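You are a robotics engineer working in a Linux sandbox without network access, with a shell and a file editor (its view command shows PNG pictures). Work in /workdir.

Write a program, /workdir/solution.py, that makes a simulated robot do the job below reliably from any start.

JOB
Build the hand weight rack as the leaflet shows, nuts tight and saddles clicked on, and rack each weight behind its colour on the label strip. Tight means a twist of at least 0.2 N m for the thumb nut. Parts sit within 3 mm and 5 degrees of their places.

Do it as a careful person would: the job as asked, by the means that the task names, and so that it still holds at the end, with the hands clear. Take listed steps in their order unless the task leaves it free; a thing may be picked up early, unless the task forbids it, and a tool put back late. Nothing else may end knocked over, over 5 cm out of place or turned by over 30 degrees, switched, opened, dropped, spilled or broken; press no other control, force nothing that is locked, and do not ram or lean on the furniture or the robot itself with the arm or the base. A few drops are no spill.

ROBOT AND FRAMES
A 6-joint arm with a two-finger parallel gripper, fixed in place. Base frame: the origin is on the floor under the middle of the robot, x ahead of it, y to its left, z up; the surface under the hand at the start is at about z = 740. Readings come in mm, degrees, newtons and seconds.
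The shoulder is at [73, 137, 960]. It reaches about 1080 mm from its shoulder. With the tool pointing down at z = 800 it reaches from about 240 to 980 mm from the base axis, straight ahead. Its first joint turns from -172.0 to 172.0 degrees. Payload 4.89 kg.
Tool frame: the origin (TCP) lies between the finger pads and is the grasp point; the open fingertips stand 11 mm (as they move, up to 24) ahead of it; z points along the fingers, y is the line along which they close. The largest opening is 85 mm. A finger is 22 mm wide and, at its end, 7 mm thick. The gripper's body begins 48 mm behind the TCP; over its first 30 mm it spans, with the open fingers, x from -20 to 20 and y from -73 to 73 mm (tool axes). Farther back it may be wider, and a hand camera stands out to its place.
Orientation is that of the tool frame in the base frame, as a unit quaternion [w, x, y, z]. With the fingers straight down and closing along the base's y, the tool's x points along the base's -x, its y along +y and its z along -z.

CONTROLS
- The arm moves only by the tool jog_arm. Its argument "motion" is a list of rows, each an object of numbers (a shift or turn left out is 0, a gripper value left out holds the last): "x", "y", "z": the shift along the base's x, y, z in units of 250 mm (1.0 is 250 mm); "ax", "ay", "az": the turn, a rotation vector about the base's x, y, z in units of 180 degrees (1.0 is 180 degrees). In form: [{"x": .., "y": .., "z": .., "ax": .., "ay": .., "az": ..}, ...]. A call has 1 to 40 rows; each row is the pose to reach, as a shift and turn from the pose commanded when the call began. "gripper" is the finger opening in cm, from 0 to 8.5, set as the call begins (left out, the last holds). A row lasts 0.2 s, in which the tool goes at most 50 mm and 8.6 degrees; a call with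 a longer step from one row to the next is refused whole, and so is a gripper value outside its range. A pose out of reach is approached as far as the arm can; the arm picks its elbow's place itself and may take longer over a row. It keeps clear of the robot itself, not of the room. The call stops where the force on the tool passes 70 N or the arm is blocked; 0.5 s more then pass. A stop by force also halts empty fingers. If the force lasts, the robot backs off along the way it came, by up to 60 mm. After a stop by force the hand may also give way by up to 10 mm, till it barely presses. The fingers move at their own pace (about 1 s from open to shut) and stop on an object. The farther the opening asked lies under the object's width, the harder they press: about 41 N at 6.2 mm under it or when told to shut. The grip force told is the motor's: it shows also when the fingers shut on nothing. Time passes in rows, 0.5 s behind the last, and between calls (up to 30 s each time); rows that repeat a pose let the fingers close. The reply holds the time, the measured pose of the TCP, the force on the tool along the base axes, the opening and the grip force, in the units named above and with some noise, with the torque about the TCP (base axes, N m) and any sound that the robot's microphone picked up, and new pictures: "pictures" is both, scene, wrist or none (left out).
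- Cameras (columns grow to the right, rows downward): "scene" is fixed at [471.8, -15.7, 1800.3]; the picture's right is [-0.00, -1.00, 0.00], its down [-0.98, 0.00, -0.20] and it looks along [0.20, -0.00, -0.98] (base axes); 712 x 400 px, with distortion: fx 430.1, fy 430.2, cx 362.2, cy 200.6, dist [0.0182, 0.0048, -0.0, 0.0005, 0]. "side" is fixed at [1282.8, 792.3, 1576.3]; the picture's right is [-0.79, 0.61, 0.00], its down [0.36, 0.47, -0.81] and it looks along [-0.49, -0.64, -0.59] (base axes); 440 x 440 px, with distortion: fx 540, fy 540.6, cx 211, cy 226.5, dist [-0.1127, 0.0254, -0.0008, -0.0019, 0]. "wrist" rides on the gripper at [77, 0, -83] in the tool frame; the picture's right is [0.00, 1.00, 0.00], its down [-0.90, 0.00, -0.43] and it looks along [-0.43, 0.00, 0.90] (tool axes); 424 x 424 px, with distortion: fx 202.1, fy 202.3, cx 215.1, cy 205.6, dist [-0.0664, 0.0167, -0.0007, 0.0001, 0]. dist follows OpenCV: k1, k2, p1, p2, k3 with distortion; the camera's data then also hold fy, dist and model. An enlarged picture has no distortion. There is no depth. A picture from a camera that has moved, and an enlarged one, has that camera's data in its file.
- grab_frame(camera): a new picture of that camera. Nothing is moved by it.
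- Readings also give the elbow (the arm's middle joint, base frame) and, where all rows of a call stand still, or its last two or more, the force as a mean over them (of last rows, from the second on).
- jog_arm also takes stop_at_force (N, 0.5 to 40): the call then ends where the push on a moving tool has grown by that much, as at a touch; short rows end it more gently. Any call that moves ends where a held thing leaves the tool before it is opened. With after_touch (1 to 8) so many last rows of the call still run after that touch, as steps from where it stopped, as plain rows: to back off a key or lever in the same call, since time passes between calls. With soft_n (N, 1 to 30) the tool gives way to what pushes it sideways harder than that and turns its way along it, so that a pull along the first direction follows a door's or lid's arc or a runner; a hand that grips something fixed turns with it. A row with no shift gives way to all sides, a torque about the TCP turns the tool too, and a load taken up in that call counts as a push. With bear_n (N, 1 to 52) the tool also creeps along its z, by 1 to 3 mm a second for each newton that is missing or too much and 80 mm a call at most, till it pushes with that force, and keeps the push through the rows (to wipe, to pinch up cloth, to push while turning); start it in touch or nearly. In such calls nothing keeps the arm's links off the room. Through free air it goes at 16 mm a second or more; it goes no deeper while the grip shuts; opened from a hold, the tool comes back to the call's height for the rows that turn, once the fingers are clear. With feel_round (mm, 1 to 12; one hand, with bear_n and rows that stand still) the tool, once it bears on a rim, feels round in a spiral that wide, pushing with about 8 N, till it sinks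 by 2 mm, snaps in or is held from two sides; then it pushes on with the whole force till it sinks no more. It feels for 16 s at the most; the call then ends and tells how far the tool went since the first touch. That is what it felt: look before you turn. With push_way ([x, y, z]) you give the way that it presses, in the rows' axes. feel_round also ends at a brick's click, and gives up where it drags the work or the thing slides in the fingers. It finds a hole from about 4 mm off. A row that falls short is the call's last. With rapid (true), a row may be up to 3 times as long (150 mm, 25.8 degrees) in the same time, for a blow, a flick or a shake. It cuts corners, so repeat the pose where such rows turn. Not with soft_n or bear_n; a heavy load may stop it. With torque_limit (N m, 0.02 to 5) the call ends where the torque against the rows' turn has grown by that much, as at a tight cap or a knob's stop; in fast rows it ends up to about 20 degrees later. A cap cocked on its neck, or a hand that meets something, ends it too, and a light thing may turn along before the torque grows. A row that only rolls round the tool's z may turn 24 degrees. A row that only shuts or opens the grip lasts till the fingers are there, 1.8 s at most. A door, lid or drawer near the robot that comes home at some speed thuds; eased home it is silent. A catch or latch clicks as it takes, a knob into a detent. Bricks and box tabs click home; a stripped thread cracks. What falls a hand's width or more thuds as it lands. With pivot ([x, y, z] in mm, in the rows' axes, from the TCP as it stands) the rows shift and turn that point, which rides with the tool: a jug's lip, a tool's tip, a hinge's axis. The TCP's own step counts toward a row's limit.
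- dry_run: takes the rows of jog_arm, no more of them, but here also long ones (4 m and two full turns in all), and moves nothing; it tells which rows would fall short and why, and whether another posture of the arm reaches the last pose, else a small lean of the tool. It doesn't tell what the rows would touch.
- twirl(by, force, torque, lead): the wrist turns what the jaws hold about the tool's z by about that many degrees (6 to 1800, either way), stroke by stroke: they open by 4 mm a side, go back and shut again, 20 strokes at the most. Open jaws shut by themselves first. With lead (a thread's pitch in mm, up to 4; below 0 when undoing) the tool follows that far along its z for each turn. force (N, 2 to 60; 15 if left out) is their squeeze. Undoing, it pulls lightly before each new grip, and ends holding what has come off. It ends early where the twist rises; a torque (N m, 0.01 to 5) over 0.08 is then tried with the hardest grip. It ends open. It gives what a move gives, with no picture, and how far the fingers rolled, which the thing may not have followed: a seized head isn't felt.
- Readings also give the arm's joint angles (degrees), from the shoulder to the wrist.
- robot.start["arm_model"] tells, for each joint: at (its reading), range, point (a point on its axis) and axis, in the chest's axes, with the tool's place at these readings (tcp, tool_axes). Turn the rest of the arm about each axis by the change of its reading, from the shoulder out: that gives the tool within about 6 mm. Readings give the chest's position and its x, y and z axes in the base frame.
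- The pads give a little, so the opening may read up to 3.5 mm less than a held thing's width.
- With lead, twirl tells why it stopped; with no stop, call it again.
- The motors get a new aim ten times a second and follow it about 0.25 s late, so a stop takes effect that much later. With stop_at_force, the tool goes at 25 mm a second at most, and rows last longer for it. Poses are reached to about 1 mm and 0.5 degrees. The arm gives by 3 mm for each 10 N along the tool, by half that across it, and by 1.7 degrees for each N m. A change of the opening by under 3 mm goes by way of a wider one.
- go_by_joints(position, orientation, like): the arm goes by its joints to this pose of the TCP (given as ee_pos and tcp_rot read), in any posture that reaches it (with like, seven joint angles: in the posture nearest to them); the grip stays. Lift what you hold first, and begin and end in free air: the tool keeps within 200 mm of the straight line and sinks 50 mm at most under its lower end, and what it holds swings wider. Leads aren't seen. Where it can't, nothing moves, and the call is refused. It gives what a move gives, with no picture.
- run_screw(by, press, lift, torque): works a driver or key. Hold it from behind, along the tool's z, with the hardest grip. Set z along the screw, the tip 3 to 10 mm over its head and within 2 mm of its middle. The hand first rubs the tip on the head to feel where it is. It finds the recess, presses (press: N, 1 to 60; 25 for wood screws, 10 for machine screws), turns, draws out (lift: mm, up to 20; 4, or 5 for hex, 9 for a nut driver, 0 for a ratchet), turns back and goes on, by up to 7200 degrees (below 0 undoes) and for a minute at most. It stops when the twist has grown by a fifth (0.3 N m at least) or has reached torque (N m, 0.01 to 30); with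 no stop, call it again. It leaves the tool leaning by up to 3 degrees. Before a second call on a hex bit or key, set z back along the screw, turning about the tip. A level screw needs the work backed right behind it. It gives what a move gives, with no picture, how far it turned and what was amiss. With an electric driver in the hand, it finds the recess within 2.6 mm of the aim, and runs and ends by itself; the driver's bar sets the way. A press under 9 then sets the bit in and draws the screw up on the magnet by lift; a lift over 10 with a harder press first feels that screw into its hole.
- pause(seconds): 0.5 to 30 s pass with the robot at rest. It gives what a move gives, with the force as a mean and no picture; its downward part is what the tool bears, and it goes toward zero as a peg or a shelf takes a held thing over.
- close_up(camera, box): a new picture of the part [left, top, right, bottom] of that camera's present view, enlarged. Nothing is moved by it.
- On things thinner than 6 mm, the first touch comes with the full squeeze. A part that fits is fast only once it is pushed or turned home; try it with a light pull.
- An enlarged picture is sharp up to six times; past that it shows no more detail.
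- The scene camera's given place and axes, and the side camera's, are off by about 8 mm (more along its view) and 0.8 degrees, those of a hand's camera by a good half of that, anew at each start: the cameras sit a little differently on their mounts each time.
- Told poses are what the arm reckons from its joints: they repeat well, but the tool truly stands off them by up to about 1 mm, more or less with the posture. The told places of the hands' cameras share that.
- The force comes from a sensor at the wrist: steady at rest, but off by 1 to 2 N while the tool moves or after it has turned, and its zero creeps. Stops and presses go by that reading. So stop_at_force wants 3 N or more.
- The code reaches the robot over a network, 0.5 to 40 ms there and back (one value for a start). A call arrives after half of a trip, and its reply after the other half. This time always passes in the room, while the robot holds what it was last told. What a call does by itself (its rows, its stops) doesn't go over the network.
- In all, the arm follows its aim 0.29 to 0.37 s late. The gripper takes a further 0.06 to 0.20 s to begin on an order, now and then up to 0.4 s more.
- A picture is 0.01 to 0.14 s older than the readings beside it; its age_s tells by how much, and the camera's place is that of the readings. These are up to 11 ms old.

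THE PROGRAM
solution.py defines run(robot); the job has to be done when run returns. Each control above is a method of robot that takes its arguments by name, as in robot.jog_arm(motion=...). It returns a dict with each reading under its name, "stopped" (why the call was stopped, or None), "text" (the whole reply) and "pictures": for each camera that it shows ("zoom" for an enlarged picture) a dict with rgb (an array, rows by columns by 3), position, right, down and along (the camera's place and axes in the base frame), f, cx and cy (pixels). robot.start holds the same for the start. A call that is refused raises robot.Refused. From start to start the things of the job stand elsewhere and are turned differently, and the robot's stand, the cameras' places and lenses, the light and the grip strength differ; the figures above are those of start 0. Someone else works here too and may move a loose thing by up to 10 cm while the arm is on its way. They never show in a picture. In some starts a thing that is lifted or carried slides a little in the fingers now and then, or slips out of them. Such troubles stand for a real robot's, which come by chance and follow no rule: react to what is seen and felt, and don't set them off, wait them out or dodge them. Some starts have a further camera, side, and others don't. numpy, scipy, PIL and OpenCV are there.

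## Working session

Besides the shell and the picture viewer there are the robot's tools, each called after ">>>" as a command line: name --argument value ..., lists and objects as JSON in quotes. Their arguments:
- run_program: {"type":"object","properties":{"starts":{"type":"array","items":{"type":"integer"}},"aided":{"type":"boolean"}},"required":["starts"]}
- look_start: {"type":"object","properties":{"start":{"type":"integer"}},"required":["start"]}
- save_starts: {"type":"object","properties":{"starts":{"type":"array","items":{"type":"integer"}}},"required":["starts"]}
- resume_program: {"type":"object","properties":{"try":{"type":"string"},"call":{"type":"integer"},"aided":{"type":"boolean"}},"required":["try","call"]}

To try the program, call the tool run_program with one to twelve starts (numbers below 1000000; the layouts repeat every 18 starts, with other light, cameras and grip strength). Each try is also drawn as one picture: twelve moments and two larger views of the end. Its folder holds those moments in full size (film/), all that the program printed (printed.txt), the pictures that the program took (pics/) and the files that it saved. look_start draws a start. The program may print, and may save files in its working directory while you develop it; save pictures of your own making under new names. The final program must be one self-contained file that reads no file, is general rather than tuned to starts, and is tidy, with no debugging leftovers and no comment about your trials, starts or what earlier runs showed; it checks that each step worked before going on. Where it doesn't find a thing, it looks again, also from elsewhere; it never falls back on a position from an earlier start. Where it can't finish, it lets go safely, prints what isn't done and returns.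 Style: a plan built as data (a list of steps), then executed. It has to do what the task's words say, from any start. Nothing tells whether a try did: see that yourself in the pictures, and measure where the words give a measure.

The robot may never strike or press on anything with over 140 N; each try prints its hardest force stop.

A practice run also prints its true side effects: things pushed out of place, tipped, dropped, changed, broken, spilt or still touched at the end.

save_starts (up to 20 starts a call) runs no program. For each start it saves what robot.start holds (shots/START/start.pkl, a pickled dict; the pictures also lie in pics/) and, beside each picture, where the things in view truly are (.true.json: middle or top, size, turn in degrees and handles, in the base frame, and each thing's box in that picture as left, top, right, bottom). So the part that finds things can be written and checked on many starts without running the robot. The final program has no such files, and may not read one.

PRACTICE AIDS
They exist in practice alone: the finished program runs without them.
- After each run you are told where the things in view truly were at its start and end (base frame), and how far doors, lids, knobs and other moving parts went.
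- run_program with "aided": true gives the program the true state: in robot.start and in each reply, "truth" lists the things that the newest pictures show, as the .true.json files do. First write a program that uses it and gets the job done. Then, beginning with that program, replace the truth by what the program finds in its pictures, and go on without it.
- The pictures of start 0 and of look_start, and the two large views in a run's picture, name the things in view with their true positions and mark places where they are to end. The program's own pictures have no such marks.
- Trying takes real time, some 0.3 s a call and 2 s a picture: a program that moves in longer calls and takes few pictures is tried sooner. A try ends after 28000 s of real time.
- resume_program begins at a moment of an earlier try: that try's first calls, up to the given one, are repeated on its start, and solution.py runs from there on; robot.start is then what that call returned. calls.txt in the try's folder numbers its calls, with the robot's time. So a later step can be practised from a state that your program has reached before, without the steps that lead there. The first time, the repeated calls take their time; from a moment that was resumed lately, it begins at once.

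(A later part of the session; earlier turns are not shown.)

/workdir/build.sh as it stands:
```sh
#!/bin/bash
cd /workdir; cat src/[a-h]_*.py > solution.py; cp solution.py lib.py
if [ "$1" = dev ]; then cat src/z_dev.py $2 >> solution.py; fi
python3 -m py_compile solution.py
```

```bash
cd /workdir && cat src/d_arm.py src/e_bench.py
```

```text
# ------------------------------------------------------------------ moving

SHUT, WIDE = 0.0, 85.0
MOST_ROWS = 26                  # in one call
LEAST_SHIFT, LEAST_TURN = 1.1, 0.55     # what poses are reached to

# The arm's build: its plane's offset from the first axis, and the links from the forearm to the TCP.
ARM_OFFSET, WRIST_LINK, HAND_LENGTH = 134.0, 100.0, 242.0
FULL_STRETCH = 815.0            # upper arm and forearm


class Arm:
    """The robot's controls in terms of the hand's pose."""

    def __init__(self, robot):
        self.robot = robot
        self.lenses = robot.start["pictures"]
        self.axis = np.array(robot.start["arm_model"]["point"][0][:2])
        self.shoulder_height = robot.start["chest position"][2]
        self.correction = np.eye(4)     # of the wrist camera's told place
        self.drift = np.zeros(6)        # from the pose reading to the finer one that pictures give
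        self.snapped = False
        self.note(robot.start)

    def note(self, reply):
        self.reading = reply
        self.gap = reply["finger_gap"]
        self.snapped |= any(line.startswith("heard") and "snap" in line for line in reply["text"].splitlines())
        w, x, y, z = reply["tcp_rot"]
        self.told = pose(*reply["ee_pos"])
        self.told[:3, :3] = Rotation.from_quat([x, y, z, w]).as_matrix() @ TOOL_TO_HAND[:3, :3]
        self.pose = shifted(self.told, *self.drift[:3])
        self.pose[:3, :3] = twist(self.drift)[:3, :3] @ self.told[:3, :3]
        return reply

    def plane(self, where):
        """The bearing of the arm's plane for this pose of the hand, and the wrist's place in that plane."""
        x, y, z = apply(where, (0, 0, HAND_LENGTH)) - np.r_[self.axis, self.shoulder_height]
        out = np.sqrt(max(x * x + y * y - ARM_OFFSET ** 2, 1))
        return np.degrees(np.arctan2(y, x) - np.arctan2(ARM_OFFSET, out)), np.array([out, z])

    def roll(self, where):
        """The hand's yaw as the last joint has it."""
        return wrap(yaw_of(where) - self.plane(where)[0])

    def stretch(self, where):
        """The distance that upper arm and forearm have to span."""
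        bearing, wrist = self.plane(where)
        back, _, up = pose(yaw=-bearing)[:3, :3] @ where[:3, 2]
        return np.linalg.norm(wrist - WRIST_LINK * np.array([up, -back]) / np.hypot(up, back))

    def cramped(self, where):
        """Whether the wrist would come too near the robot's body."""
        wrist = apply(where, (0, 0, HAND_LENGTH))[:2]
        return np.linalg.norm(wrist - self.axis) < 250 + 110 * np.sin(np.radians(tilt_of(where)))

    def reachable(self, where):
        """The pose, drawn in toward the robot as far as the arm's length calls for."""
        inward = self.axis - where[:2, 3]
        while self.stretch(where) > FULL_STRETCH - 3:
            where = shifted(where, *(2 * inward / np.linalg.norm(inward)))
        return where

    def path(self, start, target, stride=45.0):
        """Poses on the way to the target, turning the way round that the wrist allows."""
        yaws = [self.plane(each)[0] + self.roll(each) for each in (start, target)]
        leans = [pose(yaw=-yaw) @ each for yaw, each in zip(yaws, (start, target))]
        lean = np.radians(turn_between(*leans))
        count = int(1 + max(distance(start, target) / stride, (abs(yaws[1] - yaws[0]) + angle_between(*leans)) / 8))
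        poses = []
        for share in np.arange(1, count + 1) / count:
            step = pose(yaw=yaws[0] + share * (yaws[1] - yaws[0])) @ twist(np.r_[0, 0, 0, share * lean]) @ leans[0]
            step[:3, 3] = start[:3, 3] + share * (target[:3, 3] - start[:3, 3])
            poses.append(step)
        return poses

    def jog(self, poses, **options):
        rows = [np.r_[(each[:3, 3] - self.pose[:3, 3]) / 250, turn_between(self.pose, each) / 180] for each in poses]
        motion = [dict(zip(("x", "y", "z", "ax", "ay", "az"), row.tolist())) for row in rows]
        return self.note(self.robot.jog_arm(motion=motion, **options))

    def is_at(self, target, within, degrees):
        return distance(self.pose, target) < within and angle_between(self.pose, target) < degrees

    def follow(self, poses):
        """Goes along the poses through free air."""
        for first in range(0, len(poses), MOST_ROWS):
            rows = self.path(self.pose, poses[first]) + poses[first + 1:first + MOST_ROWS]
            if self.jog(rows)["stopped"]:
                raise Trouble(f"a move was stopped ({self.reading['stopped']})")

    def move(self, target, stride=45.0):
        target = self.reachable(target)
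        for _ in range(3):
            self.follow(self.path(self.pose, target, stride) + [target])
            if self.is_at(target, 3, 2):
                return
        raise OutOfReach("the arm fell short of its aim")

    def settle(self, target):
        """Goes to the target and then takes out what it fell short by, where that is more than its least step."""
        self.move(target)
        for _ in range(2):
            shift, turn = target[:3, 3] - self.pose[:3, 3], turn_between(self.pose, target)
            shift, turn = np.round(shift / LEAST_SHIFT) * LEAST_SHIFT, np.round(turn / LEAST_TURN) * LEAST_TURN
            if not (shift[:2].any() or turn.any()):
                return
            aim = shifted(self.pose, *shift)
            aim[:3, :3] = Rotation.from_rotvec(turn, degrees=True).as_matrix() @ aim[:3, :3]
            self.move(aim)

    def feel(self, target, force, stride=4.0):
        """Goes slowly toward the target; tells whether a touch ended the move."""
        stride = max(stride, distance(self.pose, target) / 36)
        return bool(self.jog(self.path(self.pose, target, stride) + [target], stop_at_force=force)["stopped"])

    def grip(self, gap):
        self.jog([self.pose], gripper=float(np.clip(gap, SHUT, WIDE)) / 10)

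    def look(self, points=None, margin=12.0, camera="wrist"):
        """A view of the points, enlarged as far as they allow, or else all that the camera sees."""
        lens = self.lenses[camera]
        height, width = lens["rgb"].shape[:2]
        box = [0, 0, width, height]
        if points is not None:
            local = apply(inverse(self.pose @ CAMERA_MOUNT @ self.correction), points)
            depth = np.maximum(local[:, 2:], 20)
            flat = np.clip(local[:, :2] / depth, -1.2, 1.2)
            square = (flat ** 2).sum(1, keepdims=True)
            pixels = flat * (1 + lens["dist"][0] * square + lens["dist"][1] * square ** 2) * lens["f"]
            pixels = np.clip(pixels + [lens["cx"], lens["cy"]], 0, [width, height])
            half = np.clip(np.ptp(pixels, axis=0).max() / 2 + margin * lens["f"] / depth.mean(),
                           height / 12, height / 2)
            centre = np.clip((pixels.min(0) + pixels.max(0)) / 2, half, [width - half, height - half])
            box = np.r_[centre - half, centre + half].round().astype(int).tolist()
        picture = self.robot.close_up(camera=camera, box=box)["pictures"]["zoom"]
        if camera != "wrist":
            return View(picture)
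        view = View(picture, self.correction, self.gap)
        self.pose = view.hand.copy()
        self.drift[:3] = self.pose[:3, 3] - self.told[:3, 3]
        self.drift[3:] += 0.3 * (np.radians(turn_between(self.told, self.pose)) - self.drift[3:])
        return view


# ------------------------------------------------------------------ what lies where

TABLE_HEIGHT = 740.0            # roughly; the calibration measures it
SEEN, PLAINLY_SEEN = 0.55, 0.72         # matches

# Hand poses over the frame, in axes whose y points away from the robot.
CALIBRATION_POSES = [pose(0, 20, 270, 90), pose(-80, 0, 190, 90, roll=-22), pose(80, 0, 190, 90, roll=22),
                     pose(0, -90, 200, 90, -22), pose(90, 0, 140, 180), pose(-110, 0, 230, 180),
                     pose(-90, 0, 140, 0), pose(110, 0, 230, 0)]

# Spots of the table to look over, in the same axes.
SURVEY_SPOTS = [(0, -170), (330, -190), (330, 30), (-350, -170), (-370, 60),
                (0, -320), (0, 20), (560, -80), (-580, -80), (330, -380), (-350, -380)]

# Places of the camera round a point that is looked at from all sides; x points away from the robot.
ROUND_VIEWS = [(-220, 0, 320), (0, 220, 320), (170, 0, 320), (0, -220, 320)]


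class Bench:
    """Keeps track of the frame, the parts built on to it and the loose ones."""

    def __init__(self, arm, shapes):
        self.arm = arm
        self.shapes = shapes    # one entry for each part of the kit
        self.table = TABLE_HEIGHT
        self.frame = None
        self.leaflet = None
        self.built = {}         # for each finished step its part, posed in the frame's axes
        self.loose = []
        self.held = None        # a part posed in the hand's axes
        self.spots = []         # parts as they have been seen lying on the table
        self.random = np.random.default_rng(0)

    @property
    def facing(self):
        """The frame's pose, turned so that y points away from the robot."""
        away = self.frame[:2, 1] @ (self.frame[:2, 3] - self.arm.axis)
        return self.frame if away > 0 else self.frame @ pose(yaw=180)

    def parts(self, without=None):
        """The parts on the table and on the frame."""
        built = [Thing(part.shape, self.frame @ part.pose) for part in self.built.values() if part is not without]
        return built + [part for part in self.loose if part is not without]

    def things(self, without=None):
        return [Thing(FRAME, self.frame), *self.parts(without), self.leaflet]

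    def in_hand(self):
        return [Thing(self.held.shape, self.arm.pose @ self.held.pose)] if self.held else []

    def clearances(self, points, without=None, enough=20.0):
        """How far each point keeps from all that stands on the table."""
        room = np.full(len(points), float(enough))
        for thing in self.things(without):
            corners = thing.cloud
            near = ((points > corners.min(0) - enough) & (points < corners.max(0) + enough)).all(1)
            if near.any():
                room[near] = np.minimum(room[near], box_distance(points[near], thing.pose, thing.shape.boxes))
        return room

    def clearance(self, points, without=None, enough=20.0):
        return self.clearances(points, without, enough).min()

    def overhang(self, points):
        """How far points lie outside the stretch of table on which things have been seen."""
        corners = [apply(thing.pose, thing.shape.points)[:, :2] for thing in self.spots + [Thing(FRAME, self.frame)]]
        sides = ConvexHull(np.vstack(corners)).equations
        return (points[..., :2] @ sides[:, :2].T + sides[:, 2]).max(-1).clip(0)

    def rise(self, height=190.0):
        if self.arm.pose[2, 3] < self.table + height - 3:
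            self.arm.move(at_height(self.arm.pose, self.table + height))

    def look_over(self, point, height=340.0):
        """A wide view of the table round a point, leaning out to it where it is far."""
        offset = point[:2] - self.arm.axis
        far = np.linalg.norm(offset)
        near = np.clip(far, 330, 790)
        x, y = self.arm.axis + offset * near / far
        lean = np.degrees(np.arctan2(near - far, height))
        self.rise()
        with suppress(OutOfReach):
            self.arm.move(pose(x, y, self.table + height, bearing_of(offset), lean))
        return self.arm.look(apply(self.arm.pose, block((-115, 5), (-55, 55), (-17,))), 0)

    def look_round(self, point, points=None):
        """Views of a point from four sides: enlarged on the points, or else wide."""
        arm = self.arm
        centre = pose(*point, bearing_of(point[:2] - arm.axis))
        self.rise()
        views = []
        for eye in apply(centre, ROUND_VIEWS):
            far = np.linalg.norm(eye[:2] - arm.axis)
            eye[:2] = arm.axis + (eye[:2] - arm.axis) * np.clip(far, 280, 720) / far
            x, y, z = apply(inverse(centre), eye)
            roll, pitch = np.degrees([-np.arctan2(y, z), np.arctan2(x, np.hypot(y, z))])
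            hand = centre @ pose(x, y, z, roll=roll) @ pose(pitch=pitch + 13) @ pose(*-CAMERA_MOUNT[:3, 3])
            while self.clearance(apply(hand, hand_cloud(WIDE)), enough=50) < 50:
                hand = hand @ pose(z=10)
            with suppress(OutOfReach):
                arm.move(hand)
            views.append(arm.look(points, 30))
        return views

    def find_frame(self):
        """Finds the frame roughly: with the scene camera, or else with the hand's from several places."""
        ahead = np.r_[self.arm.axis + [550, 0], 0]
        for bearing in (None, 0, -40, 40, -80, 80):
            views = [(self.arm.look(camera="scene"), ahead, 700)]
            if bearing is not None:
                spot = apply(pose(*self.arm.axis, yaw=bearing), [650, 0, 0])
                views.append((self.look_over(spot, 420), spot, 400))
            for view, centre, radius in views:
                for guess in search(view, FRAME, centre, radius, self.table, least=0.5)[:1]:
                    if self.spot_frame(guess[:3, 3]):
                        return
        raise Trouble("the frame is nowhere to be seen")

    def spot_frame(self, point):
        view = self.look_over(point, 400)
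        for guess in search(view, FRAME, point, 150, self.table, least=0.5):
            self.frame = fit([view], FRAME, guess, reach=12).pose
            return True
        return False

    def calibrate_camera(self):
        """Finds how the wrist camera sits, and with that the frame's pose and the table's height."""
        for _ in range(3):
            self.find_frame()
            wide, close = [], []
            facing = self.facing
            for station in CALIBRATION_POSES:
                self.arm.move(facing @ station)
                wide.append(self.arm.look())
                corners = [apply(facing, block((x,), (y - 35, y + 35), (20, 70)))
                           for x, y in product((-SIDE_X, SIDE_X), (-50, 50))]
                corners = [corner for corner in corners if wide[-1].shows(corner).all()]
                close += [self.arm.look(corner, 18) for corner in corners[:1] + corners[1:][-1:]]
            results = []
            for turn in (0, 180):
                correction, frame = calibrate(wide, facing @ pose(yaw=turn), np.eye(4), 14)
                correction, frame = calibrate(close, frame, correction, 8)
                matches = [agreement([view], FRAME, frame) for view in close]
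                results.append((np.percentile(matches, 25), correction, frame))
            match, correction, frame = max(results, key=lambda result: result[0])
            if match > SEEN:
                self.arm.correction, self.frame, self.table = correction, frame, frame[2, 3]
                for view in wide:
                    view.pose = view.told @ correction
                return self.find_leaflet(wide)
        raise Trouble("the pictures of the frame do not agree")

    def find_leaflet(self, views):
        """Finds the leaflet, which the hand has to keep clear of."""
        def best(guesses):
            fits = [fit(views, LEAFLET, guess, [Thing(FRAME, self.frame)], 30) for guess in guesses]
            return max(fits, key=lambda each: each.match)

        for _ in range(2):
            foot = best(self.facing @ pose(x, y, 0, yaw) @ LEAFLET_LEAN
                        for x, y, yaw in product((-40, 40), range(120, 230, 25), (-12, 0, 12)))
            self.leaflet = best(foot.pose @ pose(x) for x in range(-150, 151, 15))
            if self.leaflet.match > 0.7:
                return
            views = views + self.look_round(apply(self.facing, (0, 80, 60)))

    def measure_frame(self):
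        """Measures the frame finely, and finds it anew if it has been moved."""
        before = self.frame
        for _ in range(3):
            seen = fit(self.look_at_ends(), FRAME, self.frame, self.parts(), 6)
            if seen.match > SEEN - 0.1:
                self.frame = seen.pose
                return
            self.find_frame()
            if angle_between(before, self.frame) > 90:
                self.frame = self.frame @ pose(yaw=180)
        raise Trouble("the frame cannot be measured")

    def look_at_ends(self):
        facing = self.facing
        yaw = 0 if abs(wrap(yaw_of(self.arm.pose) - yaw_of(facing))) < 90 else 180
        stations = [facing @ pose(x, 0, 190, yaw) @ pose(70) for x in (-SIDE_X, SIDE_X)]
        self.rise()
        views = []
        for station in sorted(stations, key=lambda station: distance(station, self.arm.pose)):
            self.arm.move(station)
            x = np.sign(apply(inverse(self.frame), station[:3, 3])[0]) * SIDE_X
            views.append(self.arm.look(apply(self.frame, block((x,), (-85, 85), (BEAM_TOP,))), 6))
        return views

    def check_rack(self):
        """Makes sure that what the camera sees of the rack still stands where it stood."""
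        view, things = self.arm.look(), self.things() + self.in_hand()
        samples = np.concatenate([confirmed(view, thing.shape, thing.pose, set(things) - {thing}, within=1.5)
                                  for thing in things[:1 + len(self.built)]])
        print('RACKCHECK', len(samples), '%.2f' % samples.mean())
        if len(samples) > 40 and samples.mean() < 0.3:
            raise Trouble("the rack is not where it was")

    def examine(self, shape, guess, others, reach=6.0, freedom=None, changes=()):
        """The part at about this pose, or failing that at one of its changes, measured in enlarged pictures."""
        view = self.arm.look(apply(guess, shape.points))
        if shape in BARS and tilt_of(guess) > 30:
            shape, reach = BARE[shape], 3
        thing = best_fit([view], shape, guess, others, reach, freedom, changes)
        if shape is NUT and tilt_of(guess) < 30:
            thing.match = min(thing.match, agreement([view], NUT, thing.pose, others, "brass"))
        details = [apply(thing.pose, block((x - 5, x + 5), (-5, 5), (15,))) for x in shape.details]
        details = [detail for detail in details if view.shows(detail, others).all()]
        if thing.match > SEEN and len(details) > 1:
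            views = [self.arm.look(details[k], 22) for k in sorted({0, len(details) // 2, len(details) - 1})]
            thing = fit(views, shape, guess, others, 2, freedom, thing.pose)
        return thing

    def missing(self):
        known = [part.shape for part in self.parts() + self.in_hand()]
        return [shape for shape in dict.fromkeys(self.shapes) if known.count(shape) < self.shapes.count(shape)]

    def survey(self, wanted, near=None):
        """Looks over the table, spot by spot and ever more thoroughly, until none of the wanted parts is missing."""
        spots = [apply(self.facing, (x, y, 0)) for x, y in SURVEY_SPOTS]
        looks = list(product((False, True), spots))[:-4]
        if near is not None:
            near = np.r_[near[:2], self.table]
            looks.sort(key=lambda look: 150 * look[0] + np.linalg.norm(look[1] - near))
            looks = [(False, near), (True, near)] + looks
        for thorough, spot in looks:
            if thorough:
                self.hunt(spot, wanted)
            else:
                self.scan(spot)
            if not set(wanted) & set(self.missing()):
                return

    def add(self, part):
        self.loose.append(part)
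        self.spots.append(Thing(part.shape, part.pose))

    def scan(self, spot):
        """Forgets the parts round the spot that are gone, and takes note of new ones that stand upright."""
        view = self.look_over(spot)

        def in_sight(part):
            return view.shows(part.cloud, self.things(part)).mean()

        for part in list(self.loose):
            if in_sight(part) > 0.9 and fit([view], part.shape, part.pose, self.things(part), 3).match < 0.5:
                self.loose.remove(part)
        for shape in self.missing():
            for guess in search(view, shape, spot, 300, self.table):
                middle = apply(guess, [shape.middle])
                if any(box_distance(middle, thing.pose, thing.shape.boxes)[0] < 4 for thing in self.things()):
                    continue
                rough = fit([view], shape, guess, self.things())
                if rough.match > 0.4 and in_sight(rough) > 0.75:
                    part = self.examine(shape, rough.pose, self.things(), 4)
                    if part.match > PLAINLY_SEEN:
                        self.add(part)

    def hunt(self, spot, wanted):
        """Looks round the spot for parts that have fallen over or on to other things."""
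        views = self.look_round(spot)
        for shape in [shape for shape in self.missing() if shape in wanted]:
            traces = Traces(views, shape, self.things(), spot - [260, 260, 0], spot + [260, 260, 150])
            roughs = [rough for rough in (traces.best_pose(self.random) for _ in range(6)) if rough is not None]
            for rough in sorted(roughs, key=lambda rough: self.overhang(rough[:3, 3]) > 40)[:3]:
                part = self.identify(shape, rough)
                if part:
                    self.add(part)
                    break

    def identify(self, shape, rough):
        """The part near this pose, however it lies, or None if there is no such part."""
        points = apply(rough, shape.points)
        views = self.look_round(points.mean(0), points)
        low = np.maximum(points.min(0) - 25, [-np.inf, -np.inf, self.table])
        rough = Traces(views, shape, self.things(), low, points.max(0) + 25).best_pose(self.random)
        if rough is None:
            return None
        if shape in BARS:
            part = fit_tumbled_bar(views, shape, rough, self.things(), self.table)
        else:
            part = fit_tumbled(views, shape, rough, self.things())
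        part.pose = shape.settled(part.pose, self.table)
        print('IDENT', shape.name, [v.n for v in views], '%.2f' % part.match, part.middle, 'up', part.pose[2, :3])
        return part if part.match > SEEN - 0.05 else None

    def free_places(self, part, near):
        """The best poses at which the part can be laid on the table, clear of all else and within easy reach."""
        def merit(place, overhang):
            reach = np.linalg.norm(place[:2, 3] - self.arm.axis)
            room = self.clearance(apply(place, part.shape.cloud), part, 40)
            return room - 2 * overhang - max(0, reach - 780, 380 - reach) / 4 - level_distance(place, near) / 15

        spots = [spot for spot in self.spots if spot.shape in BARS or part.shape not in BARS]
        turns = (-4, 0, 4) if part.shape in BARS else (0, 45, 90, 135)
        places = [pose(*spot.middle[:2], self.table, bearing_of(spot.pose[:3, 0])) @ pose(0, y, 0, turn)
                  for spot, y, turn in product(spots, (-20, -10, 0, 10, 20), turns)]
        places = [place for place in places if not self.over_frame(place[:3, 3])]
        overhangs = self.overhang(np.array([apply(place, part.shape.points) for place in places])).max(1)
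        best = []
        for k in np.argsort([-merit(*each) for each in zip(places, overhangs)]):
            if len(best) < 5 and all(distance(places[k], each) > 15 or angle_between(places[k], each) > 30
                                     for each in best):
                best.append(places[k])
        return [place @ pose(yaw=yaw) for place in best for yaw in (0, 180)[:1 + (part.shape.symmetry != 180)]]

    def over_frame(self, point):
        return (np.abs(apply(inverse(self.frame), point)) < FRAME.size / 2)[:2].all()
```

```bash
cd /workdir && export OMP_NUM_THREADS=1 && ./build.sh && (timeout 550 python3 t15.py 18 32 39 > /tmp/a.txt 2>&1 & timeout 550 python3 t15.py 63 73 81 > /tmp/b.txt 2>&1; wait); cat /tmp/a.txt /tmp/b.txt | cut -c1-200 | head -40
```

```text
32 rail t180 y-140 LAYO 144 c9 w25 t0/36; LAYO 108 c10 w29 t3/39; LAYO 46 c10 w16 t0/44; OK 32s
18 rail t70 y-101 DRAG [-22.  21.   0.] False 6; DRAG [-9.  8.  0.] True 6; DRAG [-9.  8.  0.] False 2; DRAG [-4.  4.  0.] True 1; LAYO 46 c15 w16 t20/44; OK 39s
39 rail t144 y-148 LAYO 108 c10 w29 t3/39; LAYO 46 c10 w16 t0/44; OK 8s
63 rail t57 y-163 LAYO 46 c10 w52 t0/11; OK 4s
81 trip t90 y-177 LAYO 46 c9 w14 t0/44; OK 3s
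73 rail t144 y116 DRAG [-34. -11.   0.] True 10; LAYO 108 c19 w29 t3/39; LAYO 46 c4 w16 t0/44; OK 18s
```

```bash
cd /workdir && ./build.sh dev x5.py
```

```text
(no output)
```

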